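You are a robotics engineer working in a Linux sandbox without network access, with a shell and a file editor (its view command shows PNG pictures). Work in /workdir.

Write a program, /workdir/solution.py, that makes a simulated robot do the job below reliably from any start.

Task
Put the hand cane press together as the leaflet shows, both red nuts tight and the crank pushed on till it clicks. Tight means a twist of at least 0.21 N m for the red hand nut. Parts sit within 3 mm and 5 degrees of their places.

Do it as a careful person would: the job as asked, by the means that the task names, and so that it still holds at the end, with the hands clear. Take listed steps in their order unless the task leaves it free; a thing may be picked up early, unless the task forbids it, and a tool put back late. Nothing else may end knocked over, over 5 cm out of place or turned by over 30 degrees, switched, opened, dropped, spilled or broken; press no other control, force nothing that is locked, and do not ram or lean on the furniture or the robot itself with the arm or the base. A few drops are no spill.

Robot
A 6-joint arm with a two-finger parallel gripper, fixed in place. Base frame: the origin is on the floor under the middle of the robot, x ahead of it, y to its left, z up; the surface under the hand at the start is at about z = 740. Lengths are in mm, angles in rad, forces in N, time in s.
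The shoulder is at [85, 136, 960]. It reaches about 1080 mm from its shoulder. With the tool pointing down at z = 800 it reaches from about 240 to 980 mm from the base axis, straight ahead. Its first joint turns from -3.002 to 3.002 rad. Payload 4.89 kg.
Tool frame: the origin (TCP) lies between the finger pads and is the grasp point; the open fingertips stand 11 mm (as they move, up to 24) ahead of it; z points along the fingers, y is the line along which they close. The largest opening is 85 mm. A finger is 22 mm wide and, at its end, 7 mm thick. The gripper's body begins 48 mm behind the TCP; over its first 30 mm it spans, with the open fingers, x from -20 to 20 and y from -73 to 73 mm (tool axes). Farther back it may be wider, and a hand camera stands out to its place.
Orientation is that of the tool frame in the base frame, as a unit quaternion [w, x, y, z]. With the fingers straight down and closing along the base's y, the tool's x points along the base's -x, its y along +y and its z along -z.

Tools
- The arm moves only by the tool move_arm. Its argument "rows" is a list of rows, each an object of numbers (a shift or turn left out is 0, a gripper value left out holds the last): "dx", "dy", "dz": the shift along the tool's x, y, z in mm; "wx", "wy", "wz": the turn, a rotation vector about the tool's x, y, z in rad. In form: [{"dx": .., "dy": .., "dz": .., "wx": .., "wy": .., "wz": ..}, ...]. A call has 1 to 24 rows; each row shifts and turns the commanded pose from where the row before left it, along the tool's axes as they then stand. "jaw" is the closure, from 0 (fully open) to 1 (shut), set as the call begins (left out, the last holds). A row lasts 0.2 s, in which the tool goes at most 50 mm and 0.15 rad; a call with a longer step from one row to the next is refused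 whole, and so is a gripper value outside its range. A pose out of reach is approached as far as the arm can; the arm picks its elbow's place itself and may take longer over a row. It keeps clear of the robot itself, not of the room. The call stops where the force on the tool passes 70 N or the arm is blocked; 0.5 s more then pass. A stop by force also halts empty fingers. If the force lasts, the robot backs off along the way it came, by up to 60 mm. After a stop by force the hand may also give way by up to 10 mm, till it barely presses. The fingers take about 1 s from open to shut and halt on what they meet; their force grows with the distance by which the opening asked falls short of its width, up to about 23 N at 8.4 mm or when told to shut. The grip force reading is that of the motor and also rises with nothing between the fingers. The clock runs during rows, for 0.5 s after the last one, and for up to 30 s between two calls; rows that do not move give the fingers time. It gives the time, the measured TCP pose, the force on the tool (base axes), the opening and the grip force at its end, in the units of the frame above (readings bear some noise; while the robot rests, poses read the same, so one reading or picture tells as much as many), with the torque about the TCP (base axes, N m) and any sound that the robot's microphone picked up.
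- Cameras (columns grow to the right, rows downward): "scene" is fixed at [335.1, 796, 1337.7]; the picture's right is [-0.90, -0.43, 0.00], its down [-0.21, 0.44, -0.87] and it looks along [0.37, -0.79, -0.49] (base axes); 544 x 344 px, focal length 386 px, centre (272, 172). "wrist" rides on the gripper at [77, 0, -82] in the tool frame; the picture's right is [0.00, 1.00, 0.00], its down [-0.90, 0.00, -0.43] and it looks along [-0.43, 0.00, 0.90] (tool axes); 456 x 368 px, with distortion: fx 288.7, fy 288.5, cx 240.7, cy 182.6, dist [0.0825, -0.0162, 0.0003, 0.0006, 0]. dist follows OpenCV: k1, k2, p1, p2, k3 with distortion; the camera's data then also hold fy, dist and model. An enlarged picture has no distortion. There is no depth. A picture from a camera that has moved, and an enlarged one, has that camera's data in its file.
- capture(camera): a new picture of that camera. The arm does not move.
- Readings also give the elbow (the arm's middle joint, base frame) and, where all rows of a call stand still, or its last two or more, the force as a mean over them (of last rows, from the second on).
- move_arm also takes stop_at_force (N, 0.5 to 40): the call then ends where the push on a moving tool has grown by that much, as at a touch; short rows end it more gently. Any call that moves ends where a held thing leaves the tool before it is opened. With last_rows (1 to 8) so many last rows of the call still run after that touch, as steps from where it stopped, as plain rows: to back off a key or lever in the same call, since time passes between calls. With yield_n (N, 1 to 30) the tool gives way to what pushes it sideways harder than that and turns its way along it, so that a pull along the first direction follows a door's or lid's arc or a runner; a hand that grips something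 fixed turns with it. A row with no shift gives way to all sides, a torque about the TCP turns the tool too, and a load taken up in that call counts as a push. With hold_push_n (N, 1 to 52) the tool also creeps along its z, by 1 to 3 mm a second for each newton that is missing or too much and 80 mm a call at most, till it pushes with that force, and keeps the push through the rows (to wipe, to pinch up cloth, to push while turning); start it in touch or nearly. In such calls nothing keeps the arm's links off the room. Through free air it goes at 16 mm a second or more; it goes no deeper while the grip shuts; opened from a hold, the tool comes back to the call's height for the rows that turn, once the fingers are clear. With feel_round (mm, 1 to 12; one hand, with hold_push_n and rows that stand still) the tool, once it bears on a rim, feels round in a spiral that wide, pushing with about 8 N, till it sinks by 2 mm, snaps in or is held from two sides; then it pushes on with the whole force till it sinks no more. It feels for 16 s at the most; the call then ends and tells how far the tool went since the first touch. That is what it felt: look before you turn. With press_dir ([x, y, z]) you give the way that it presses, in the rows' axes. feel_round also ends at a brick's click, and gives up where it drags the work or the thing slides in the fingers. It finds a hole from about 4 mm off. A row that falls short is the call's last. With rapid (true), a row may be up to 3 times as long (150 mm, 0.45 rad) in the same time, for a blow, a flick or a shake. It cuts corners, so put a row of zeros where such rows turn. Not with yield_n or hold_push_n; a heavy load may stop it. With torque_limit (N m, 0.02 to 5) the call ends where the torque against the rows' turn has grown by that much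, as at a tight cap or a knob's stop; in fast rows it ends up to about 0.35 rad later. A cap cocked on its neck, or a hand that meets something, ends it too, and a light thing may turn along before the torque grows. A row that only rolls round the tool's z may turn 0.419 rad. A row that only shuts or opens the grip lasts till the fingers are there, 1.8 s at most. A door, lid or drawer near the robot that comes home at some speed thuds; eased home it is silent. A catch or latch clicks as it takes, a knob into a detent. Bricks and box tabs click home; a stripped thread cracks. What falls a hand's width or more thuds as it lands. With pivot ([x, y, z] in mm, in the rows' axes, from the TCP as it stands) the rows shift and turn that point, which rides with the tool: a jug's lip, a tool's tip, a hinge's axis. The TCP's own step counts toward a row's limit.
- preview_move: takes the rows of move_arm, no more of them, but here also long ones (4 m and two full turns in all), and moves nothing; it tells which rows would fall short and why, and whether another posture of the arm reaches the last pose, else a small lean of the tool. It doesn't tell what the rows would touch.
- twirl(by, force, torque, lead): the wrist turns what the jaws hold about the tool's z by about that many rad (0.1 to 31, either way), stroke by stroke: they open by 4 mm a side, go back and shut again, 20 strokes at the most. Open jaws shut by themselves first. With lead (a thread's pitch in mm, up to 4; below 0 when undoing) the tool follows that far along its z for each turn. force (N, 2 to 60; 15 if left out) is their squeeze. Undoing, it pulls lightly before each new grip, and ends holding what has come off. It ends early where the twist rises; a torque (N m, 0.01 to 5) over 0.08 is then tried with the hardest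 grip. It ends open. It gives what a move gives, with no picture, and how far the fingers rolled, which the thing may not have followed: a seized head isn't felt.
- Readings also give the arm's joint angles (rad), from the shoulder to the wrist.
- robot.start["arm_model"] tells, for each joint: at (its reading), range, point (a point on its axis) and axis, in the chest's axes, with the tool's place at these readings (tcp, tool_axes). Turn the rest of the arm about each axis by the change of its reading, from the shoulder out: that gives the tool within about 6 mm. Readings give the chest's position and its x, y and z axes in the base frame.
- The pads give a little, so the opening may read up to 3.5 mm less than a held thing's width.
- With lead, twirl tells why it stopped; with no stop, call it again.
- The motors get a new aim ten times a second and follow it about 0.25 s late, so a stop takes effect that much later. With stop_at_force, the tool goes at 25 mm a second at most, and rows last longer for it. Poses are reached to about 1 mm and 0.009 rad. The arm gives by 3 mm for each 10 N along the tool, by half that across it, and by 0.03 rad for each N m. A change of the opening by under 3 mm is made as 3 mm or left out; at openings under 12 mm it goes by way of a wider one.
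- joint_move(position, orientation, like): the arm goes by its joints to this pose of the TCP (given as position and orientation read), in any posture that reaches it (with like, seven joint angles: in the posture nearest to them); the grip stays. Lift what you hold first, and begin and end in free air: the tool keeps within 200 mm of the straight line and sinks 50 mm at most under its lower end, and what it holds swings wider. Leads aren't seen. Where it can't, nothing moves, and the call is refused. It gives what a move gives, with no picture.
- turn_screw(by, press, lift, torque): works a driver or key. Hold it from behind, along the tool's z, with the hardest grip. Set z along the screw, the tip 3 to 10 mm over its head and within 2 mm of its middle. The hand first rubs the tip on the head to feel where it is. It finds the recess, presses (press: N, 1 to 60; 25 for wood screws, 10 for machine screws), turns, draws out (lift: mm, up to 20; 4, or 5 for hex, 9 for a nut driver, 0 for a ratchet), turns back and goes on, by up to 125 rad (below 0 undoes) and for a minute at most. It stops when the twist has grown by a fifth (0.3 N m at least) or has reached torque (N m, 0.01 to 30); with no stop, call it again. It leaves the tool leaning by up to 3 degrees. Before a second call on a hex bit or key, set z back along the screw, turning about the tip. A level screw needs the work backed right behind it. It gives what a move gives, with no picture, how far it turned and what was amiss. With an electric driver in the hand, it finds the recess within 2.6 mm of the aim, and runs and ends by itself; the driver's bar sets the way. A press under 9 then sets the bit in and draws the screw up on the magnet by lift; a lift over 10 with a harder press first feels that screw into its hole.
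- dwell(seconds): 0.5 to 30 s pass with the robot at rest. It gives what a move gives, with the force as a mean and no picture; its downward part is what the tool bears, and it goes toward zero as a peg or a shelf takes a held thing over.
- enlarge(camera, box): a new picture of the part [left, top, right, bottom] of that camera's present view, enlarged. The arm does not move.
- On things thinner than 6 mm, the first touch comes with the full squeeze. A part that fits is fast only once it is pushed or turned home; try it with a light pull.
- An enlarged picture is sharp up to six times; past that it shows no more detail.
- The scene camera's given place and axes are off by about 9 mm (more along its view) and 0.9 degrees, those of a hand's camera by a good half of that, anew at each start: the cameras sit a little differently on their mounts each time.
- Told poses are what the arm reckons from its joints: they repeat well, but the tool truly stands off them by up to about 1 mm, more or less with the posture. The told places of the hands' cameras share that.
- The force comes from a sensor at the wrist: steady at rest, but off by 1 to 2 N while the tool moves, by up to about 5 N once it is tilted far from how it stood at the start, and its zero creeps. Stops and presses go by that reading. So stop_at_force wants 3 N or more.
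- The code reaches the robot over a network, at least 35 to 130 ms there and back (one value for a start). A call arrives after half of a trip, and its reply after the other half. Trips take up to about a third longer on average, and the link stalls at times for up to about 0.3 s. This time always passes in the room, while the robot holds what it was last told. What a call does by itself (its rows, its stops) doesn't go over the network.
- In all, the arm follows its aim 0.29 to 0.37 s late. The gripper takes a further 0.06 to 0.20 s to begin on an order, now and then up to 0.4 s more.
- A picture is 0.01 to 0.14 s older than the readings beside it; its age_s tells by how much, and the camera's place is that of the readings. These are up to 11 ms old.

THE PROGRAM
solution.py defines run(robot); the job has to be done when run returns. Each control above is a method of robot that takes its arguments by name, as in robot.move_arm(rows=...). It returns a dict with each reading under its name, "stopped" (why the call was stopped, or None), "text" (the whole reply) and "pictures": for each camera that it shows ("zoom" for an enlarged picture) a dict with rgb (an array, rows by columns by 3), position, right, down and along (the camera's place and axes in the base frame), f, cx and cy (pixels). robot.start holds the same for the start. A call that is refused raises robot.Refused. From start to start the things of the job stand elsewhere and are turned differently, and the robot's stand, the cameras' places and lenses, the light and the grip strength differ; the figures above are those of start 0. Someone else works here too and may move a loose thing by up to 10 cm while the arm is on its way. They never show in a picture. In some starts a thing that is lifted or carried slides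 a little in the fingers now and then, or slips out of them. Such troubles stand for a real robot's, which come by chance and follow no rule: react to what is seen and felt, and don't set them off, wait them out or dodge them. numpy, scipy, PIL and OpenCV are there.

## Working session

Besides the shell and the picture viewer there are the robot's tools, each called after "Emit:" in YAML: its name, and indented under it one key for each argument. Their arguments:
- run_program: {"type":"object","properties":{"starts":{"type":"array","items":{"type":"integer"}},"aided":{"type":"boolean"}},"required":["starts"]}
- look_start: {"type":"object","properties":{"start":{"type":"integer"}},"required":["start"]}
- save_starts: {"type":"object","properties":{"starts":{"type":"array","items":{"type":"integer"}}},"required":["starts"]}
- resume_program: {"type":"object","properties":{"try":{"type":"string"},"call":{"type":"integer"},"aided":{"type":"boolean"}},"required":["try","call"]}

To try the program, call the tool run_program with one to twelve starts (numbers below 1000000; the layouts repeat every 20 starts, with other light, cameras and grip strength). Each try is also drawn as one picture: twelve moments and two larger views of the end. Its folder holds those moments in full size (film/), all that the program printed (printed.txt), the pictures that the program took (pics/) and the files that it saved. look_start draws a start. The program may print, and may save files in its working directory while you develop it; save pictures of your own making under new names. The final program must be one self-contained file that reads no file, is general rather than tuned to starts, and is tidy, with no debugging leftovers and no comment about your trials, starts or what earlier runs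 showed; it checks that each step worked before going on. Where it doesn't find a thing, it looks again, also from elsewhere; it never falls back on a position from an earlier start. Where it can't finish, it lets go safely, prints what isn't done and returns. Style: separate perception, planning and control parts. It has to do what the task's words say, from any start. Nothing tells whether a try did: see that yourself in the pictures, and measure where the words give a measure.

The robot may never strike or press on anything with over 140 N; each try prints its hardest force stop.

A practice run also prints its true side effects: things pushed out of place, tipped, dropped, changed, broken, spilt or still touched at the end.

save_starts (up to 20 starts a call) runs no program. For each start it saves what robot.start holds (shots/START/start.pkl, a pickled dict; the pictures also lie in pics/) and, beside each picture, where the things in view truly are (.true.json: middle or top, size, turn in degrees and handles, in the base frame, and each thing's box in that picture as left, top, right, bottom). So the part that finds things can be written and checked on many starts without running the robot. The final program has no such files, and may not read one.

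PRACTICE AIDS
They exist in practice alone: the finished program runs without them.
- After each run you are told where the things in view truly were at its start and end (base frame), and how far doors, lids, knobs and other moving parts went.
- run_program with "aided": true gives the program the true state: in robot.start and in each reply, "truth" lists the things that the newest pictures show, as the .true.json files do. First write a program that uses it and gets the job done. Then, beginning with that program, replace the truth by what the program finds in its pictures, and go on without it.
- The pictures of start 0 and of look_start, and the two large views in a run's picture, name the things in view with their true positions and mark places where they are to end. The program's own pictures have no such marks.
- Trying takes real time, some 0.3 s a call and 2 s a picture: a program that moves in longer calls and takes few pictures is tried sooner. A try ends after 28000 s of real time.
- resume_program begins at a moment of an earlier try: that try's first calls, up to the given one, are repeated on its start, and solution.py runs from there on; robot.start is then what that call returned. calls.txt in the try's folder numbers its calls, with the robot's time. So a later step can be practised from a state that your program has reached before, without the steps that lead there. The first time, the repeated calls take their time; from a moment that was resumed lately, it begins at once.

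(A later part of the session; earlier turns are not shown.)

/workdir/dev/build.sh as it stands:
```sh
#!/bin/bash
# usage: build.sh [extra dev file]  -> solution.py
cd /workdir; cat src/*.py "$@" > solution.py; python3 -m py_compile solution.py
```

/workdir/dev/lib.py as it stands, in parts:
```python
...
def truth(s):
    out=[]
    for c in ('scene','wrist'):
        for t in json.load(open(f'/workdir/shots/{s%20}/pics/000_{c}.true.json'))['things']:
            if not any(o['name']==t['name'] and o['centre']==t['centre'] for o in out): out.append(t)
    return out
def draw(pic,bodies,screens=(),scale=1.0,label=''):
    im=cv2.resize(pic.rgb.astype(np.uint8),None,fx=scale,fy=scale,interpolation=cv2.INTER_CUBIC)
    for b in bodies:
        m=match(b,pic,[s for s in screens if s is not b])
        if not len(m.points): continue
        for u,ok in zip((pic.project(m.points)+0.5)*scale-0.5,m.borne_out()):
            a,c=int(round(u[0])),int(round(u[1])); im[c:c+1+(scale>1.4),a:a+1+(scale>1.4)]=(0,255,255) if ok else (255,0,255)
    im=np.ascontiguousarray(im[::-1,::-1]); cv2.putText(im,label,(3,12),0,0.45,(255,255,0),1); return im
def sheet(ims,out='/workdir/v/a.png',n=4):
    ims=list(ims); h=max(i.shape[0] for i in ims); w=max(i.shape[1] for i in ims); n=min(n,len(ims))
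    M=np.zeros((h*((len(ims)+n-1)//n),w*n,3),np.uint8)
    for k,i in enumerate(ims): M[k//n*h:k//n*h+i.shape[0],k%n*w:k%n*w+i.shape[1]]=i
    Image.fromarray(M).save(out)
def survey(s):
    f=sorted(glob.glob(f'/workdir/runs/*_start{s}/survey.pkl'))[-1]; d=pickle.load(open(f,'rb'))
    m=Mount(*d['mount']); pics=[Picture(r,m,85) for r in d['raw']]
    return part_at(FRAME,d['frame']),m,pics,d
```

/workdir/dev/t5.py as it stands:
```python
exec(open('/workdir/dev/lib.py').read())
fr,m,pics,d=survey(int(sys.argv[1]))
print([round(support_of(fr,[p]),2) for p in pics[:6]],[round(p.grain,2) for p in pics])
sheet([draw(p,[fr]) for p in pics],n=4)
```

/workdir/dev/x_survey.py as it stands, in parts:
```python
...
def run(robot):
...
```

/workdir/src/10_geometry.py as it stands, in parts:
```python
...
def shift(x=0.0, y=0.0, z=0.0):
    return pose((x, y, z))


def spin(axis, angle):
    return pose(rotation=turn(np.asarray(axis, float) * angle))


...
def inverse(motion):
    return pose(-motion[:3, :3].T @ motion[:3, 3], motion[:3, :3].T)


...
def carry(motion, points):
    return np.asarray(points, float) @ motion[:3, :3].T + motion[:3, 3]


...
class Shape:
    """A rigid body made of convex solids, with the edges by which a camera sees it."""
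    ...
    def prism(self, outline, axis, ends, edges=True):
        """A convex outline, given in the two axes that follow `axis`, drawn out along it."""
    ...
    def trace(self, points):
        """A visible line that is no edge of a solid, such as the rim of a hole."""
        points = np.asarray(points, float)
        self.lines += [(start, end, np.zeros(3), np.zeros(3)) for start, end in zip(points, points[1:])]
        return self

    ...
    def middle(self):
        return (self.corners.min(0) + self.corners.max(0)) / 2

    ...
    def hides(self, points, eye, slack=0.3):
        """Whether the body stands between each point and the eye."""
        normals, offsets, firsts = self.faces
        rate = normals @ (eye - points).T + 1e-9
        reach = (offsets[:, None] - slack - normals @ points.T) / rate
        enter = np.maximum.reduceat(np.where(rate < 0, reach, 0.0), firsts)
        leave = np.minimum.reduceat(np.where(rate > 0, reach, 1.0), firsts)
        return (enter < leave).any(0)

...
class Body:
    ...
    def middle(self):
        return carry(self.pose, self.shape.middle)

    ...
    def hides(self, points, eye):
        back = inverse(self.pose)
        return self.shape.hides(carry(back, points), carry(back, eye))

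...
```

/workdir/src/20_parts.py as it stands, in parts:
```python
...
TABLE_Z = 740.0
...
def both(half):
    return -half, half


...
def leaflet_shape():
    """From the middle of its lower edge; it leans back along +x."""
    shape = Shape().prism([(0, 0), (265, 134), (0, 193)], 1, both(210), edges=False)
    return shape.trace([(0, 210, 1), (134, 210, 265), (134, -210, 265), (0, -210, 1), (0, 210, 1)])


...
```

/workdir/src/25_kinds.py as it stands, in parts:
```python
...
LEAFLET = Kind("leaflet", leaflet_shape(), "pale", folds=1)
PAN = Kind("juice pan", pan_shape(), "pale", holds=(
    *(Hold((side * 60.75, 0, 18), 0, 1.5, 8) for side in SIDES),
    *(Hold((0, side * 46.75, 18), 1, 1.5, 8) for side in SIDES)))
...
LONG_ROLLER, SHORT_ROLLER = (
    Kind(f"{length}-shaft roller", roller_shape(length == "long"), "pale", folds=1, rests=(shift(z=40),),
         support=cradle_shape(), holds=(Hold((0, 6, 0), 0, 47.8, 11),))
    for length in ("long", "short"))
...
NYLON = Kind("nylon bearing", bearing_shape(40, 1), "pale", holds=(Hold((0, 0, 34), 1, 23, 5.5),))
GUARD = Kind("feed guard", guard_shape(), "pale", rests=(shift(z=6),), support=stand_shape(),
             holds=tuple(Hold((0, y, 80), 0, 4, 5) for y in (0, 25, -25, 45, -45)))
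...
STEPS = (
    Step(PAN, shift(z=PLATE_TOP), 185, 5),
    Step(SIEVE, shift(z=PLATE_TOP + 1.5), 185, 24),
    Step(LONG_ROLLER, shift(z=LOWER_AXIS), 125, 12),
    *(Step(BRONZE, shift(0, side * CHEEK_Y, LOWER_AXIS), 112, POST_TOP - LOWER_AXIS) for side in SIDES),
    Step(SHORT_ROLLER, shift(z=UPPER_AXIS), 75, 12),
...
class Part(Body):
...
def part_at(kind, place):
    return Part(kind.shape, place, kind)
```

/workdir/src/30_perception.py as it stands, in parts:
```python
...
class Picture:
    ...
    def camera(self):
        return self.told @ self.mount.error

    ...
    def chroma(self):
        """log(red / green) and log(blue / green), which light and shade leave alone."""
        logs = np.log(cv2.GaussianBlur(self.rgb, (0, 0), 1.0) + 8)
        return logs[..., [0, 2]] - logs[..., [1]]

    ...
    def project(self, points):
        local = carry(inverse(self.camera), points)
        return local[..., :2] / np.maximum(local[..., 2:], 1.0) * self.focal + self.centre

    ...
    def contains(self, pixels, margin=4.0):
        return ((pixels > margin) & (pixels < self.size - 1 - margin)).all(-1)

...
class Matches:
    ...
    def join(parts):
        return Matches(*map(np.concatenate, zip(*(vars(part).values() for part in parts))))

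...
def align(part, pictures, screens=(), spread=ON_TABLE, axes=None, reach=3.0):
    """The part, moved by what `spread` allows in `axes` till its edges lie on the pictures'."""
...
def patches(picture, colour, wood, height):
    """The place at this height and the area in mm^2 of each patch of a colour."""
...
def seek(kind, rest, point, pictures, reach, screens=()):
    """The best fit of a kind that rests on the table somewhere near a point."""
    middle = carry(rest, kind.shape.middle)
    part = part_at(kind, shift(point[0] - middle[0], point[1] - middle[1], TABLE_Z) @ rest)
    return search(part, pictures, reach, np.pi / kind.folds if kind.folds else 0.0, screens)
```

View /workdir/v/a.png

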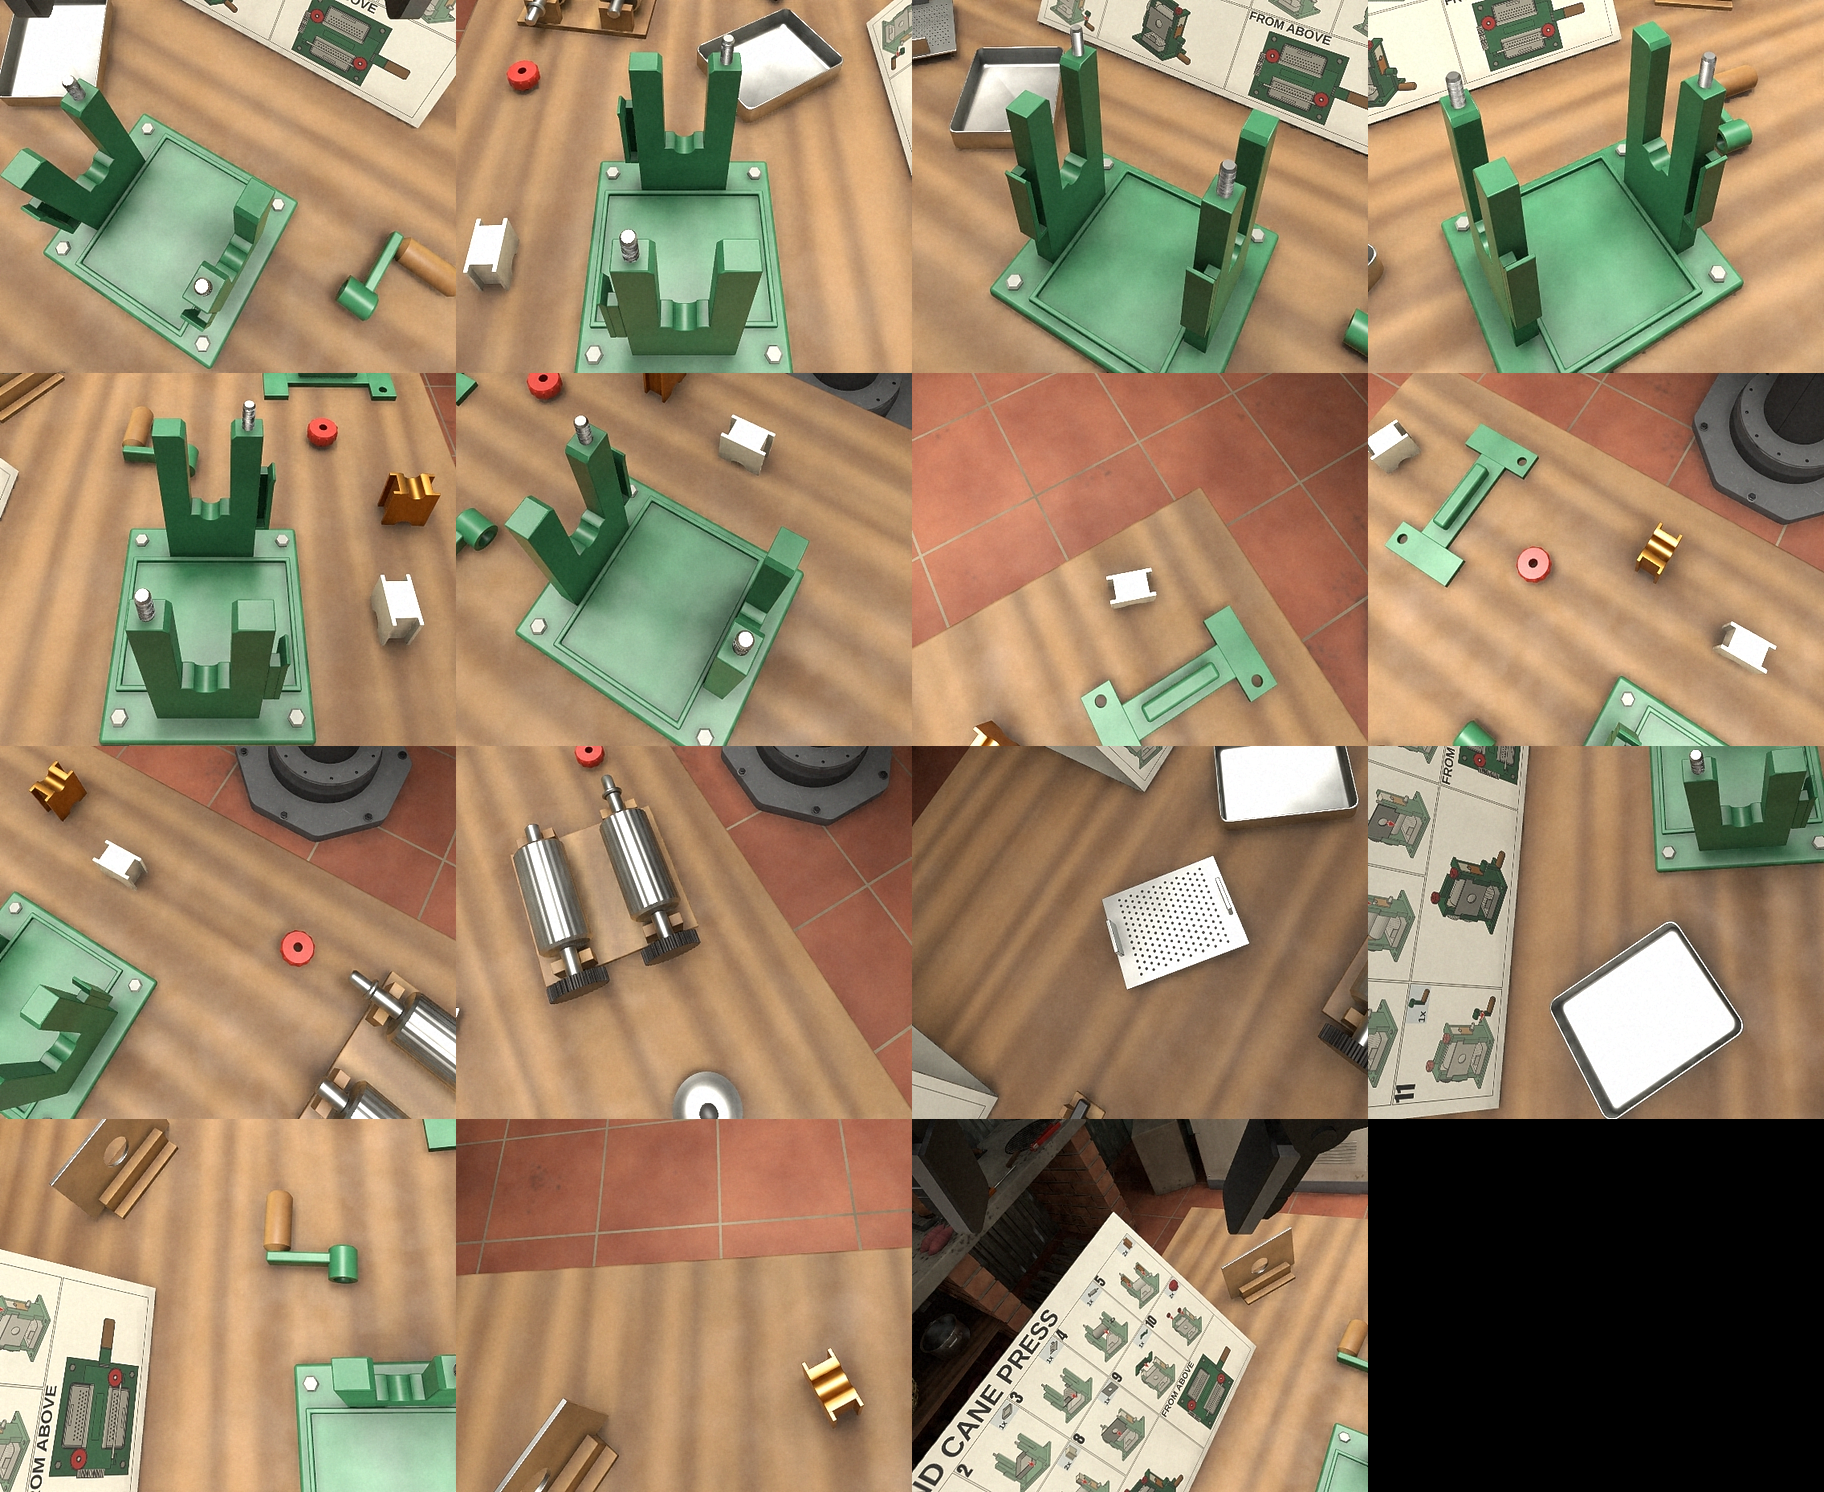

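```bash
cd /workdir && python3 - <<'E'
s=open('src/10_geometry.py').read()
s=s.replace('''        """Whether the body stands between each point and the eye."""''','''        """Whether the body stands between each point and the eye, the eye's own housing aside."""''')
s=s.replace("return (enter < leave).any(0)","return (enter < np.minimum(leave, 1 - 20 / np.linalg.norm(eye - points, axis=1))).any(0)")
open('src/10_geometry.py','w').write(s)
E
python3 dev/t5.py 0; dev/build.sh dev/x_survey.py
```

```text
[0.86, 0.84, 0.89, 0.89, 0.87, 0.9] [1.45, 1.53, 1.55, 1.54, 1.59, 1.45, 1.23, 1.47, 1.57, 1.47, 1.46, 1.23, 1.4, 1.24, 2.31]
```

Emit:
run_program:
  starts: [2,8,11,14,15]
  aided: true

```text
start 2: the program ran to its end; ended at 66 s after 31 calls; force stops 0; side effects: none; picture: runs/009_start2/film.png
truly, at the start (base frame, mm): juice pan middle [952.0, 171.0, 753.0], turned 68.0 degrees; juice sieve middle [880.0, 399.0, 758.0], turned -152.0 degrees; long-shaft roller middle [666.0, 274.0, 780.0], turned -172.0 degrees; short-shaft roller middle [747.0, 298.0, 780.0], turned -172.0 degrees; bronze bearing middle [675.0, -5.0, 765.0], turned 78.0 degrees; nylon bearing middle [695.0, -122.0, 760.0], turned 92.0 degrees; bronze bearing middle [663.0, -370.0, 765.0], turned -47.0 degrees; nylon bearing middle [639.0, -197.0, 760.0], turned 138.0 degrees; top bridge middle [793.0, -365.0, 752.0], turned 76.0 degrees; feed guard middle [969.0, -363.0, 789.0], turned -62.0 degrees; red hand nut middle [721.0, -180.0, 750.0], turned -51.0 degrees; red hand nut middle [819.0, 156.0, 750.0], turned -68.0 degrees; hand crank middle [966.0, -200.0, 752.0], turned -154.0 degrees
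truly, at the end (base frame, mm): juice pan middle [952.0, 171.0, 753.0], turned 68.0 degrees; juice sieve middle [880.0, 399.0, 758.0], turned -152.0 degrees; long-shaft roller middle [666.0, 274.0, 780.0], turned -172.0 degrees; short-shaft roller middle [747.0, 298.0, 780.0], turned -172.0 degrees; bronze bearing middle [675.0, -5.0, 765.0], turned 78.0 degrees; nylon bearing middle [695.0, -122.0, 760.0], turned 92.0 degrees; bronze bearing middle [663.0, -370.0, 765.0], turned -47.0 degrees; nylon bearing middle [639.0, -197.0, 760.0], turned 138.0 degrees; top bridge middle [793.0, -365.0, 752.0], turned 76.0 degrees; feed guard middle [969.0, -363.0, 789.0], turned -62.0 degrees; red hand nut middle [721.0, -180.0, 750.0], turned -51.0 degrees; red hand nut middle [819.0, 156.0, 750.0], turned -68.0 degrees; hand crank middle [966.0, -200.0, 752.0], turned -154.0 degrees; cane press leaflet middle [1162.0, 10.0, 873.0], turned -94.0 degrees
[([809.0, -15.0, 790.0], 17953), ([647.0, -451.0, 790.0], 1937), ([794.0, -270.0, 790.0], 366)]
first [832.   -7.9 740.2] 0.87
frame [840.6  -5.8 740.3] 0.35 0.86 rails 0.82 0.25 [ 6.896e+00  9.250e-01  5.830e-01  7.000e-03  6.000e-03 -7.000e-03]
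clock 65.4

start 8: the program ran to its end; ended at 64 s after 31 calls; force stops 0; side effects: none; picture: runs/009_start8/film.png
truly, at the start (base frame, mm): juice pan middle [855.0, 157.0, 753.0], turned -86.0 degrees; juice sieve middle [876.0, 326.0, 758.0], turned 21.0 degrees; long-shaft roller middle [655.0, 202.0, 780.0], turned -179.0 degrees; short-shaft roller middle [738.0, 216.0, 780.0], turned -179.0 degrees; bronze bearing middle [584.0, 17.0, 765.0], turned 77.0 degrees; nylon bearing middle [661.0, 25.0, 760.0], turned -48.0 degrees; bronze bearing middle [628.0, -404.0, 765.0], turned -52.0 degrees; nylon bearing middle [841.0, -454.0, 760.0], turned 111.0 degrees; top bridge middle [725.0, -402.0, 752.0], turned -95.0 degrees; feed guard middle [977.0, -371.0, 789.0], turned -98.0 degrees; red hand nut middle [754.0, -182.0, 750.0], turned -96.0 degrees; red hand nut middle [621.0, -41.0, 750.0], turned -96.0 degrees; hand crank middle [891.0, -239.0, 752.0], turned -163.0 degrees
truly, at the end (base frame, mm): juice pan middle [855.0, 157.0, 753.0], turned -86.0 degrees; juice sieve middle [876.0, 326.0, 758.0], turned 21.0 degrees; long-shaft roller middle [655.0, 202.0, 780.0], turned -179.0 degrees; short-shaft roller middle [738.0, 216.0, 780.0], turned -179.0 degrees; bronze bearing middle [584.0, 17.0, 765.0], turned 77.0 degrees; nylon bearing middle [661.0, 25.0, 760.0], turned -48.0 degrees; bronze bearing middle [628.0, -404.0, 765.0], turned -52.0 degrees; nylon bearing middle [841.0, -454.0, 760.0], turned 111.0 degrees; top bridge middle [725.0, -402.0, 752.0], turned -95.0 degrees; feed guard middle [977.0, -371.0, 789.0], turned -98.0 degrees; red hand nut middle [754.0, -182.0, 750.0], turned -96.0 degrees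; red hand nut middle [621.0, -41.0, 750.0], turned -96.0 degrees; hand crank middle [891.0, -239.0, 752.0], turned -163.0 degrees; cane press leaflet middle [1095.0, -59.0, 873.0], turned -82.0 degrees
[([774.0, -28.0, 790.0], 20311), ([687.0, -282.0, 790.0], 2090), ([1900.0, -1393.0, 790.0], 702), ([1283.0, -71.0, 790.0], 288)]
first [792.8 -54.8 740.3] 0.71
frame [789.5 -54.7 739.6] 0.28 0.84 rails 0.84 0.23 [-1.173e+00 -6.449e+00  5.700e+00 -8.000e-03 -2.000e-03 -1.000e-03]
clock 64.2

start 11: the program ran to its end; ended at 63 s after 30 calls; force stops 0; side effects: none; picture: runs/009_start11/film.png
truly, at the start (base frame, mm): juice pan middle [646.0, 288.0, 753.0], turned 93.0 degrees; juice sieve middle [806.0, 215.0, 758.0], turned -62.0 degrees; long-shaft roller middle [867.0, 436.0, 780.0], turned 45.0 degrees; short-shaft roller middle [816.0, 368.0, 780.0], turned 45.0 degrees; bronze bearing middle [305.0, 740.0, 765.0], turned 44.0 degrees; nylon bearing middle [319.0, 826.0, 760.0], turned -74.0 degrees; bronze bearing middle [494.0, 589.0, 765.0], turned 89.0 degrees; nylon bearing middle [599.0, 710.0, 760.0], turned -47.0 degrees; top bridge middle [420.0, 806.0, 752.0], turned 35.0 degrees; feed guard middle [258.0, 672.0, 789.0], turned 154.0 degrees; red hand nut middle [649.0, 647.0, 750.0], turned -68.0 degrees; red hand nut middle [923.0, 477.0, 750.0], turned 107.0 degrees; hand crank middle [384.0, 607.0, 752.0], turned 62.0 degrees; guard stand middle [258.0, 672.0, 753.0], turned 154.0 degrees
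truly, at the end (base frame, mm): juice pan middle [646.0, 288.0, 753.0], turned 93.0 degrees; juice sieve middle [806.0, 215.0, 758.0], turned -62.0 degrees; long-shaft roller middle [867.0, 436.0, 780.0], turned 45.0 degrees; short-shaft roller middle [816.0, 368.0, 780.0], turned 45.0 degrees; bronze bearing middle [305.0, 740.0, 765.0], turned 44.0 degrees; nylon bearing middle [319.0, 826.0, 760.0], turned -74.0 degrees; bronze bearing middle [494.0, 589.0, 765.0], turned 89.0 degrees; nylon bearing middle [599.0, 710.0, 760.0], turned -47.0 degrees; top bridge middle [420.0, 806.0, 752.0], turned 35.0 degrees; feed guard middle [258.0, 672.0, 789.0], turned 154.0 degrees; red hand nut middle [649.0, 647.0, 750.0], turned -68.0 degrees; red hand nut middle [923.0, 477.0, 750.0], turned 107.0 degrees; hand crank middle [384.0, 607.0, 752.0], turned 62.0 degrees; cane press leaflet middle [296.0, 317.0, 873.0], turned 136.0 degrees
[([604.0, 497.0, 790.0], 20083), ([1817.0, -2072.0, 790.0], 8470), ([417.0, 843.0, 790.0], 1506), ([415.0, 632.0, 790.0], 655)]
first [572.  505.6 740.1] 0.69
frame [568.5 505.6 739.9] -135.05 0.74 rails 0.23 0.82 [ 1.559e+00 -2.035e+00  5.748e+00 -1.000e-03  9.000e-03  0.000e+00]
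clock 62.5

start 14: the program ran to its end; ended at 61 s after 30 calls; force stops 0; side effects: none; picture: runs/009_start14/film.png
truly, at the start (base frame, mm): juice pan middle [916.0, 334.0, 753.0], turned -80.0 degrees; juice sieve middle [1008.0, 486.0, 758.0], turned -100.0 degrees; long-shaft roller middle [688.0, 416.0, 780.0], turned 172.0 degrees; short-shaft roller middle [773.0, 417.0, 780.0], turned 172.0 degrees; bronze bearing middle [964.0, 195.0, 765.0], turned 162.0 degrees; nylon bearing middle [645.0, -243.0, 760.0], turned 61.0 degrees; bronze bearing middle [640.0, -176.0, 765.0], turned -98.0 degrees; nylon bearing middle [796.0, -41.0, 760.0], turned 155.0 degrees; top bridge middle [751.0, -191.0, 752.0], turned -94.0 degrees; feed guard middle [968.0, -212.0, 789.0], turned -81.0 degrees; red hand nut middle [736.0, -56.0, 750.0], turned -5.0 degrees; red hand nut middle [679.0, 90.0, 750.0], turned 118.0 degrees; hand crank middle [906.0, -75.0, 752.0], turned -104.0 degrees
truly, at the end (base frame, mm): juice pan middle [916.0, 334.0, 753.0], turned -80.0 degrees; juice sieve middle [1008.0, 486.0, 758.0], turned -100.0 degrees; long-shaft roller middle [688.0, 416.0, 780.0], turned 172.0 degrees; short-shaft roller middle [773.0, 417.0, 780.0], turned 172.0 degrees; bronze bearing middle [964.0, 195.0, 765.0], turned 162.0 degrees; nylon bearing middle [645.0, -243.0, 760.0], turned 61.0 degrees; bronze bearing middle [640.0, -176.0, 765.0], turned -98.0 degrees; nylon bearing middle [796.0, -41.0, 760.0], turned 155.0 degrees; top bridge middle [751.0, -191.0, 752.0], turned -94.0 degrees; feed guard middle [968.0, -212.0, 789.0], turned -81.0 degrees; red hand nut middle [736.0, -56.0, 750.0], turned -5.0 degrees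; red hand nut middle [679.0, 90.0, 750.0], turned 118.0 degrees; hand crank middle [906.0, -75.0, 752.0], turned -104.0 degrees; cane press leaflet middle [1121.0, 71.0, 873.0], turned -87.0 degrees
[([838.0, 164.0, 790.0], 20793), ([730.0, -236.0, 790.0], 2717), ([852.0, -111.0, 790.0], 544), ([1047.0, -46.0, 790.0], 405)]
first [837.6 138.5 740.2] 0.74
frame [840.6 144.8 740.3] -0.02 0.83 rails 0.8 0.29 [ 2.090e-01  4.451e+00  6.501e+00 -1.000e-03 -0.000e+00  7.000e-03]
clock 60.7

start 15: the program ran to its end; ended at 64 s after 31 calls; force stops 0; side effects: none; picture: runs/009_start15/film.png
truly, at the start (base frame, mm): juice pan middle [983.0, 463.0, 753.0], turned -154.0 degrees; juice sieve middle [988.0, 114.0, 758.0], turned -176.0 degrees; long-shaft roller middle [683.0, 297.0, 780.0], turned 178.0 degrees; short-shaft roller middle [768.0, 306.0, 780.0], turned 178.0 degrees; bronze bearing middle [653.0, -6.0, 765.0], turned -66.0 degrees; nylon bearing middle [832.0, -127.0, 760.0], turned -120.0 degrees; bronze bearing middle [715.0, -93.0, 765.0], turned -104.0 degrees; nylon bearing middle [734.0, 73.0, 760.0], turned -171.0 degrees; top bridge middle [733.0, -265.0, 752.0], turned 25.0 degrees; feed guard middle [941.0, -232.0, 789.0], turned -74.0 degrees; red hand nut middle [679.0, 112.0, 750.0], turned -139.0 degrees; red hand nut middle [820.0, -36.0, 750.0], turned 142.0 degrees; hand crank middle [959.0, -106.0, 752.0], turned -148.0 degrees
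truly, at the end (base frame, mm): juice pan middle [983.0, 463.0, 753.0], turned -154.0 degrees; juice sieve middle [988.0, 114.0, 758.0], turned -176.0 degrees; long-shaft roller middle [683.0, 297.0, 780.0], turned 178.0 degrees; short-shaft roller middle [768.0, 306.0, 780.0], turned 178.0 degrees; bronze bearing middle [653.0, -6.0, 765.0], turned -66.0 degrees; nylon bearing middle [832.0, -127.0, 760.0], turned -120.0 degrees; bronze bearing middle [715.0, -93.0, 765.0], turned -104.0 degrees; nylon bearing middle [734.0, 73.0, 760.0], turned -171.0 degrees; top bridge middle [733.0, -265.0, 752.0], turned 25.0 degrees; feed guard middle [941.0, -232.0, 789.0], turned -74.0 degrees; red hand nut middle [679.0, 112.0, 750.0], turned -139.0 degrees; red hand nut middle [820.0, -36.0, 750.0], turned 142.0 degrees; hand crank middle [959.0, -106.0, 752.0], turned -148.0 degrees; cane press leaflet middle [1152.0, 39.0, 873.0], turned -89.0 degrees
[([820.0, 102.0, 790.0], 18954), ([696.0, -148.0, 790.0], 2362), ([1973.0, -1222.0, 790.0], 913), ([1395.0, -97.0, 790.0], 636)]
first [833.   94.3 739.9] 0.64
frame [838.8  95.8 739.6] -0.38 0.84 rails 0.83 0.31 [ 5.961e+00  1.389e+00 -3.999e+00 -5.000e-03  1.000e-03  0.000e+00]
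clock 63.6
```

```bash
cd /workdir && cat > dev/t6.py <<'E'
exec(open('/workdir/dev/lib.py').read())
LF={0:(1089,49,-92),18:(436,-62,90),2:(1162,10,-94),8:(1095,-59,-82),11:(296,317,136),14:(1121,71,-87),15:(1152,39,-89)}
ims=[]
for s in (0,18,11,14):
    fr,m,pics,d=survey(s); x,y,a=LF[s]
    lf=part_at(LEAFLET,shift(x,y,740)@spin(Z,np.radians(a+90))@shift(-96.5))
    st=pickle.load(open(f'shots/{s}/start.pkl','rb'))
    ims+=[draw(pics[k],[lf]) for k in (11,14)]+[draw(Picture(st['pictures']['scene']),[lf])[::-1,::-1]]
sheet(ims,n=3)
E
python3 dev/t6.py
```

```text
(no output)
```

View /workdir/v/a.png

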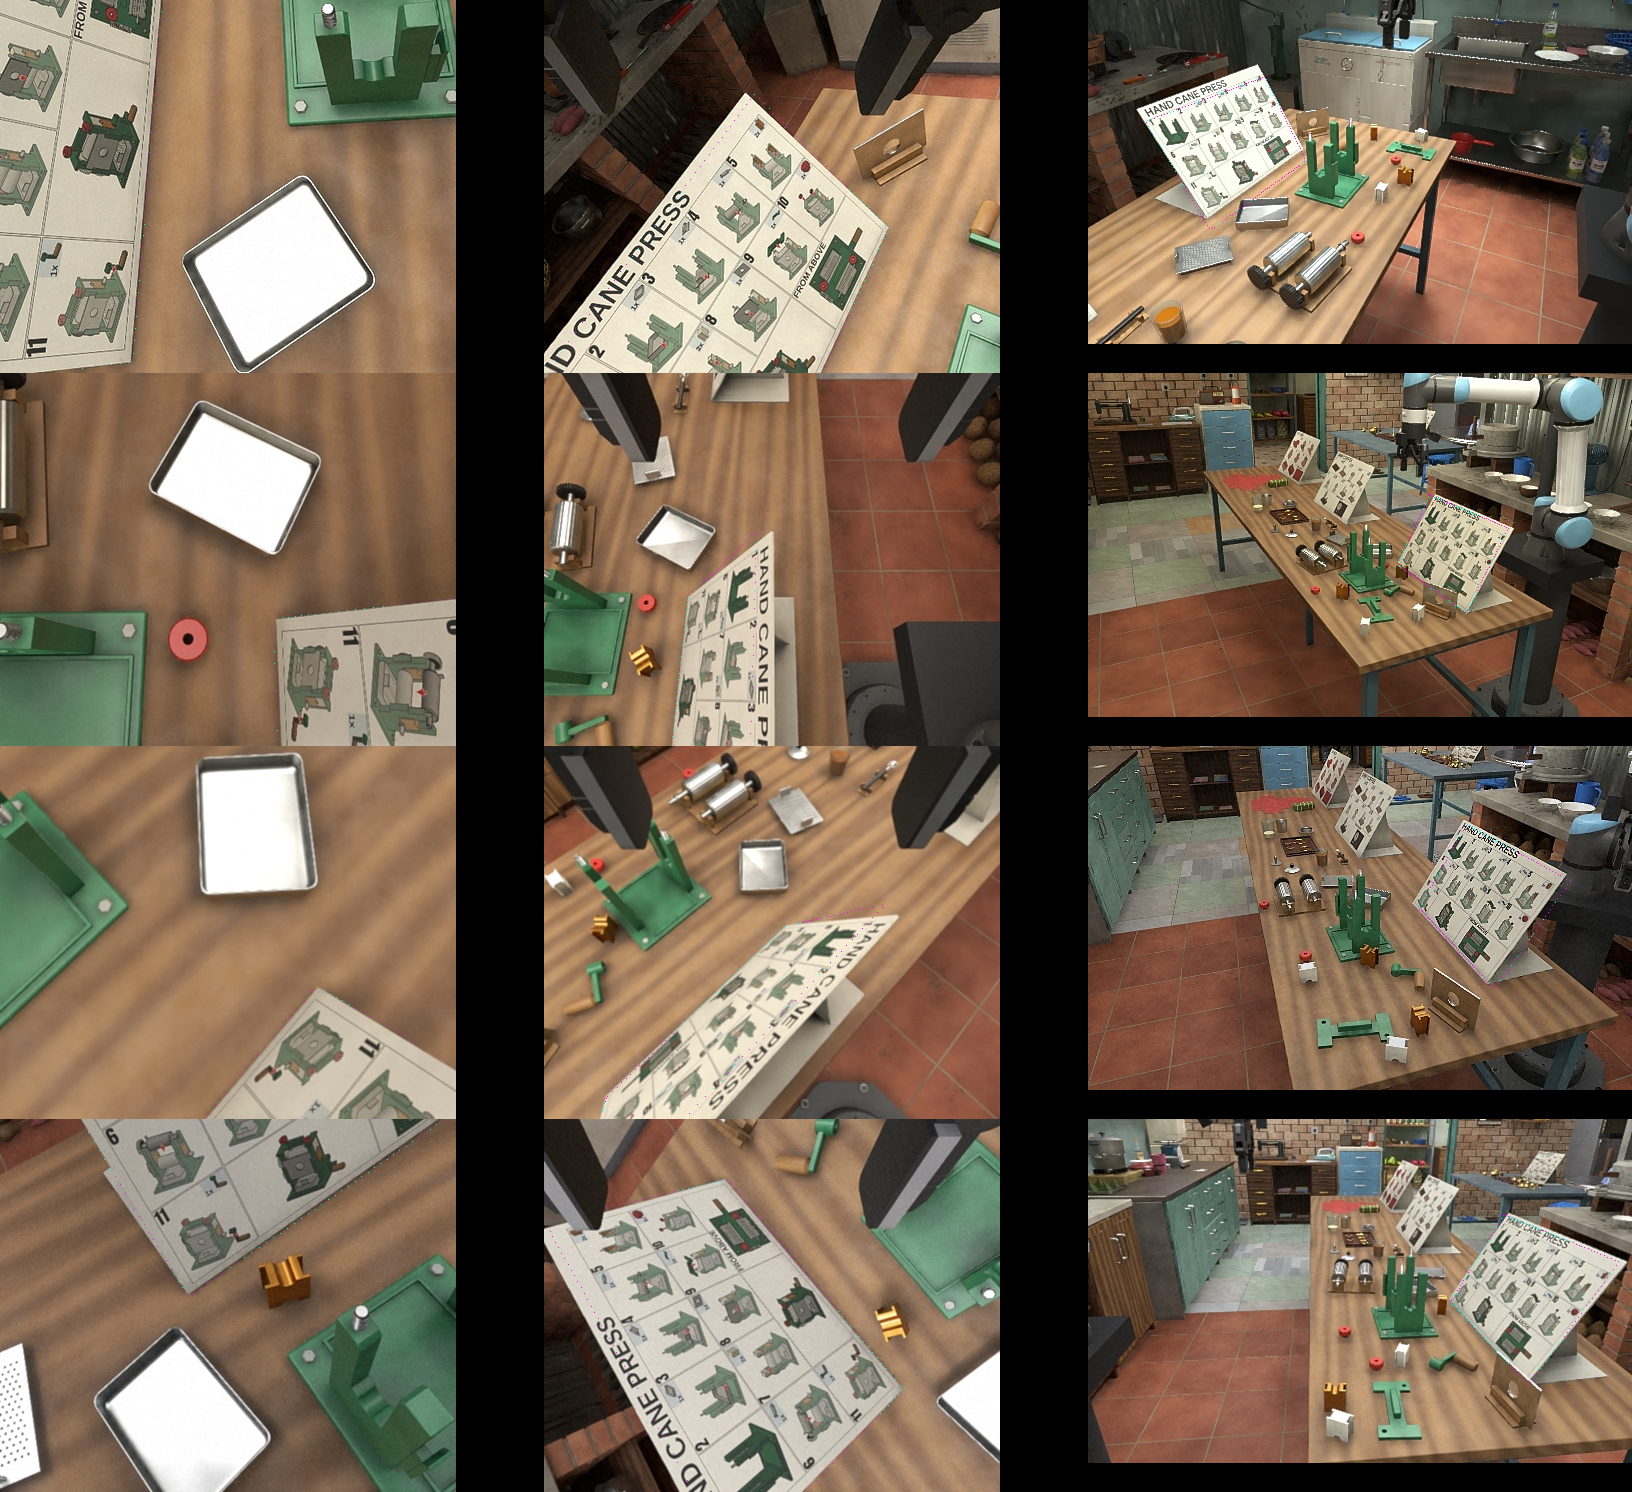

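```bash
cd /workdir && cat > dev/t6.py <<'E'
exec(open('/workdir/dev/lib.py').read())
LF={0:(1089,49,-92),18:(436,-62,90),2:(1162,10,-94),8:(1095,-59,-82),11:(296,317,136),14:(1121,71,-87),15:(1152,39,-89)}
S={s:survey(s) for s in LF}
for tz in (262,265,268):
  row=[]
  for tx in (134,145,149,153,157,161):
    sh=Shape().prism([(0, 0), (tz, tx), (0, 193)], 1, both(210), edges=False).trace([(0, 210, 1), (tx, 210, tz), (tx, -210, tz), (0, -210, 1), (0, 210, 1)])
    v=[]
    for s,(x,y,a) in LF.items():
        fr,m,pics,d=S[s]
        lf=Part(sh,shift(x,y,740)@spin(Z,np.radians(a+90))@shift(-96.5))
        v.append(align(lf,pics[6:],[fr]).support)
    row.append(np.mean(v))
  print(tz,np.array(row))
E
python3 dev/t6.py
```

```text
262 [0.64 0.69 0.67 0.77 0.67 0.61]
265 [0.63 0.7  0.78 0.71 0.64 0.59]
268 [0.65 0.79 0.7  0.69 0.67 0.6 ]
```

```bash
cd /workdir && python3 - <<'E'
s=open('src/20_parts.py').read()
s=s.replace("(265, 134)","(264, 150)").replace("(134, 210, 265), (134, -210, 265)","(150, 210, 264), (150, -210, 264)")
open('src/20_parts.py','w').write(s)
s=open('src/30_perception.py').read()
s+='''

def wood_colour(pictures):
    return np.median(np.vstack([picture.chroma[::4, ::4].reshape(-1, 2) for picture in pictures]), 0)


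def best_views(pictures, point, radius, count=2):
    """The pictures that show most of the table round a point."""
    ring = point + radius * np.array([(np.cos(a), np.sin(a), 0) for a in np.arange(12) * np.pi / 6] + [(0, 0, 0)])
    shares = [picture.contains(picture.project(ring)).mean() for picture in pictures]
    return [pictures[i] for i in np.argsort(shares)[::-1][:count] if shares[i] > 0.3]


def leads(kind, pictures, wood, screens, within):
    """Places on the table where a patch of the kind's colour and about its size is seen."""
    corners = carry(kind.rests[0], kind.shape.corners)
    outline = np.ptp(corners[:, 0]) * np.ptp(corners[:, 1])
    places = []
    for picture in pictures:
        for point, area in patches(picture, kind.colour, wood, TABLE_Z + 0.8 * corners[:, 2].max()):
            eye = picture.camera[:3, 3]
            if (0.08 * outline < area < 2.5 * kind.shape.radius ** 2 * np.pi and within(point)
                    and not any(screen.hides(point[None], eye)[0] for screen in (*screens, *picture.screens))
                    and all(np.linalg.norm(point - other) > 0.3 * kind.shape.radius for other in places)):
                places.append(point)
    return places


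def detect(kinds, pictures, wood, screens, within):
    """All that may be one of these kinds, the likeliest first."""
    found = []
    for kind in kinds:
        for point in leads(kind, pictures, wood, screens, within):
            views = best_views(pictures, point, kind.shape.radius)
            found += [seek(kind, rest, point, views, 10 + 0.6 * kind.shape.radius, screens)
                      for rest in kind.rests if views]
    return sorted(found, key=lambda part: -part.support)
'''
open('src/30_perception.py','w').write(s)
E
cat >> dev/lib.py <<'E'
LF={0:(1089,49,-92),18:(436,-62,90),2:(1162,10,-94),8:(1095,-59,-82),11:(296,317,136),14:(1121,71,-87),15:(1152,39,-89)}
def leaflet(s): x,y,a=LF[s]; return part_at(LEAFLET,shift(x,y,740)@spin(Z,np.radians(a+90))@shift(-96.5))
KINDS=list(dict.fromkeys(st.kind for st in STEPS))
E
cat > dev/t7.py <<'E'
exec(open('/workdir/dev/lib.py').read())
for s in map(int,sys.argv[1:]):
    fr,m,pics,d=survey(s); lf=leaflet(s); wood=wood_colour(pics[6:14]); t0=time.time()
    def within(p): q=carry(inverse(fr.pose),p); return abs(q[0])<330 and abs(q[1])<580
    T=truth(s); F=detect(KINDS,pics[6:14],wood,[fr,lf],within); out=[]
    print('==',s,wood,len(F),round(time.time()-t0,1))
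    for k in KINDS:
        ts=[t for t in T if t['name']==k.name]; fs=[f for f in F if f.kind is k]
        d=lambda f,t: np.linalg.norm(f.middle[:2]-t['centre'][:2])
        good=[max([(round(f.support,2),round(d(f,t),1)) for f in fs if d(f,t)<6],default=None) for t in ts]
        bad=[(round(f.support,2),min(T,key=lambda t:d(f,t))['name'][:11] if min(d(f,t) for t in T)<50 else '-') for f in fs if all(d(f,t)>=6 for t in ts)][:1]
        out.append(f"{k.name.split()[0 if 'bear' in k.name or 'roll' in k.name else -1][:5]} {[tuple(map(float,g)) if g else None for g in good]} {bad}")
    print('; '.join(out).replace("'",""))
E
python3 dev/t7.py 0 2 8 > /tmp/a & python3 dev/t7.py 11 14 15 18 >/tmp/b; wait; cat /tmp/a /tmp/b
```

```text
== 0 [ 0.23 -0.26] 85 80.9
pan [(0.96, 1.0)] [(0.66, long-shaft )]; sieve [(0.87, 0.6)] [(0.67, long-shaft )]; long- [(0.82, 0.7)] [(0.73, short-shaft)]; bronz [(0.89, 0.9), (0.87, 1.0)] []; short [(0.89, 0.8)] [(0.83, long-shaft )]; nylon [(0.77, 0.6), (0.83, 0.6)] [(0.58, long-shaft )]; guard [(0.88, 1.5)] [(0.88, -)]; bridg [(0.86, 0.8)] [(0.38, -)]; nut [(0.97, 0.8), None] []; crank [(0.8, 0.5)] [(0.58, -)]
== 2 [ 0.21 -0.27] 86 81.4
pan [(0.9, 0.1)] [(0.63, long-shaft )]; sieve [(0.66, 1.5)] [(0.6, long-shaft )]; long- [(0.73, 2.5)] [(0.6, short-shaft)]; bronz [(0.86, 1.2), (0.79, 2.2)] []; short [(0.75, 2.3)] [(0.77, long-shaft )]; nylon [(0.83, 1.8), (0.85, 1.8)] [(0.59, short-shaft)]; guard [(0.81, 0.7)] [(0.77, -)]; bridg [None] [(0.47, -)]; nut [None, (0.67, 0.7)] []; crank [(0.85, 2.0)] [(0.41, hand crank)]
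== 8 [ 0.25 -0.23] 99 100.8
pan [(0.79, 1.3)] [(0.54, short-shaft)]; sieve [(0.81, 0.6)] [(0.65, long-shaft )]; long- [(0.67, 0.5)] [(0.68, short-shaft)]; bronz [(0.76, 0.7), (0.79, 0.8)] []; short [(0.83, 1.4)] [(0.65, long-shaft )]; nylon [(0.77, 0.5), (0.8, 1.8)] [(0.65, short-shaft)]; guard [(0.76, 2.0)] [(0.77, -)]; bridg [None] [(0.55, -)]; nut [(0.8, 0.9), (0.96, 0.8)] []; crank [(0.81, 1.2)] [(0.52, -)]
== 11 [ 0.25 -0.27] 103 116.2
pan [(0.95, 2.1)] [(0.54, long-shaft )]; sieve [(0.8, 0.7)] [(0.54, -)]; long- [(0.74, 1.1)] [(0.77, short-shaft)]; bronz [(0.93, 1.2), (0.79, 0.5)] [(0.36, -)]; short [(0.85, 0.1)] [(0.76, long-shaft )]; nylon [(0.73, 1.1), (0.9, 1.1)] [(0.65, short-shaft)]; guard [(0.71, 1.2)] [(0.7, juice pan)]; bridg [(0.9, 1.2)] [(0.53, -)]; nut [(0.76, 0.6), (0.89, 0.5)] []; crank [(0.68, 0.4)] [(0.59, -)]
== 14 [ 0.22 -0.21] 105 113.6
pan [(0.97, 1.9)] [(0.62, long-shaft )]; sieve [(0.94, 1.2)] [(0.59, short-shaft)]; long- [(0.73, 1.1)] [(0.72, short-shaft)]; bronz [(0.95, 1.1), (0.9, 1.3)] []; short [(0.85, 0.7)] [(0.7, long-shaft )]; nylon [(0.92, 0.9), (0.82, 1.6)] [(0.62, -)]; guard [(0.73, 0.4)] [(0.72, long-shaft )]; bridg [(0.81, 1.4)] [(0.37, -)]; nut [None, (0.84, 1.6)] []; crank [(0.88, 0.6)] [(0.44, top bridge)]
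== 15 [ 0.19 -0.17] 90 96.2
pan [(0.9, 1.8)] [(0.6, long-shaft )]; sieve [(0.73, 3.4)] [(0.46, juice pan)]; long- [(0.7, 2.6)] [(0.66, short-shaft)]; bronz [(0.77, 2.7), (0.83, 1.5)] []; short [(0.73, 3.9)] [(0.71, long-shaft )]; nylon [(0.72, 2.2), (0.71, 2.2)] [(0.49, juice sieve)]; guard [(0.63, 1.8)] [(0.55, short-shaft)]; bridg [(0.71, 1.8)] [(0.38, -)]; nut [(0.95, 1.8), (0.75, 2.6)] []; crank [(0.53, 2.6)] [(0.47, -)]
== 18 [ 0.27 -0.28] 95 90.3
pan [(0.95, 2.2)] [(0.62, short-shaft)]; sieve [(0.84, 1.6)] [(0.64, short-shaft)]; long- [(0.77, 1.7)] [(0.61, short-shaft)]; bronz [(0.67, 1.8), (0.82, 1.2)] [(0.41, -)]; short [(0.69, 0.8)] [(0.79, long-shaft )]; nylon [(0.84, 1.8), (0.89, 1.0)] [(0.77, short-shaft)]; guard [(0.7, 1.4)] [(0.82, -)]; bridg [(0.69, 1.7)] [(0.34, -)]; nut [(0.96, 1.4), (0.71, 0.6)] []; crank [(0.53, 1.9)] [(0.43, top bridge)]
```

```bash
cd /workdir && cat > dev/t8.py <<'E'
exec(open('/workdir/dev/lib.py').read())
import cProfile,pstats
fr,m,pics,d=survey(0); wood=wood_colour(pics[6:14])
T=truth(0); t=[t for t in T if 'long' in t['name']][0]; p=np.array(t['centre'])
cProfile.run("[seek(k,k.rests[0],p,best_views(pics[6:14],p,80),10+0.6*k.shape.radius,[fr]) for k in (LONG_ROLLER,PAN,GUARD,NYLON)]",'/tmp/prof')
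pstats.Stats('/tmp/prof').sort_stats('tottime').print_stats(6)
# colours of top faces
for s in LF:
    fr,m,pics,d=survey(s); wood=wood_colour(pics[6:14]); o=[]
    for t in truth(s):
        if t['name'][:3] not in ('red','top','bro'): continue
        c=np.array([*t['centre'][:2],t['foot_top_z'][1]])+(9*X if 'nut' in t['name'] else 0)
        for p in best_views(pics[6:14],c,20,1):
            u=p.project(c).round().astype(int)
            if p.contains(u): o.append(f"{t['name'][:3]} {(p.chroma[u[1],u[0]]-wood).round(2)}")
    w=np.vstack([p.chroma[::4,::4].reshape(-1,2) for p in pics[11:12]])-wood
    print(s,' '.join(o))
E
python3 dev/t8.py | grep -v '^$' | tail -16; env | grep -i thread
```

```text
   Ordered by: internal time
   List reduced from 246 to 6 due to restriction <6>
   ncalls  tottime  percall  cumtime  percall filename:lineno(function)
        4    2.740    0.685    4.712    1.178 /workdir/src/30_perception.py:181(search)
     1244    0.843    0.001    0.843    0.001 {remap}
     3048    0.178    0.000    0.178    0.000 {method 'reduceat' of 'numpy.ufunc' objects}
     1508    0.175    0.000    0.379    0.000 /workdir/src/10_geometry.py:179(hides)
    11016    0.082    0.000    0.082    0.000 {method 'reduce' of 'numpy.ufunc' objects}
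      684    0.069    0.000    0.435    0.001 /workdir/src/10_geometry.py:205(edges_from)
0 bro [-0.17 -0.06] bro [-0.21  0.03] top [-0.52  0.04] red [0.46 0.18] red [0.07 0.21]
18 bro [-0.02 -0.38] bro [ 0.08 -0.51] top [-0.53  0.07] red [0.73 0.13] red [0.35 0.21]
2 bro [-0.16  0.07] bro [-0.08 -0.06] top [-0.41  0.1 ] red [0.09 0.21] red [0.43 0.19]
8 bro [-0.17 -0.21] bro [ 0.06 -0.39] top [-0.51  0.05] red [0.29 0.2 ] red [0.54 0.17]
11 bro [ 0.03 -0.45] bro [-0.08 -0.24] top [-0.52  0.06] red [0.61 0.16] red [0.79 0.11]
14 bro [ 0.16 -0.64] bro [ 0.13 -0.55] top [-0.48  0.05] red [0.3 0.2] red [0.57 0.16]
15 bro [-0.1  -0.14] bro [ 0.05 -0.34] top [-0.46  0.08] red [0.29 0.2 ] red [0.29 0.22]
```

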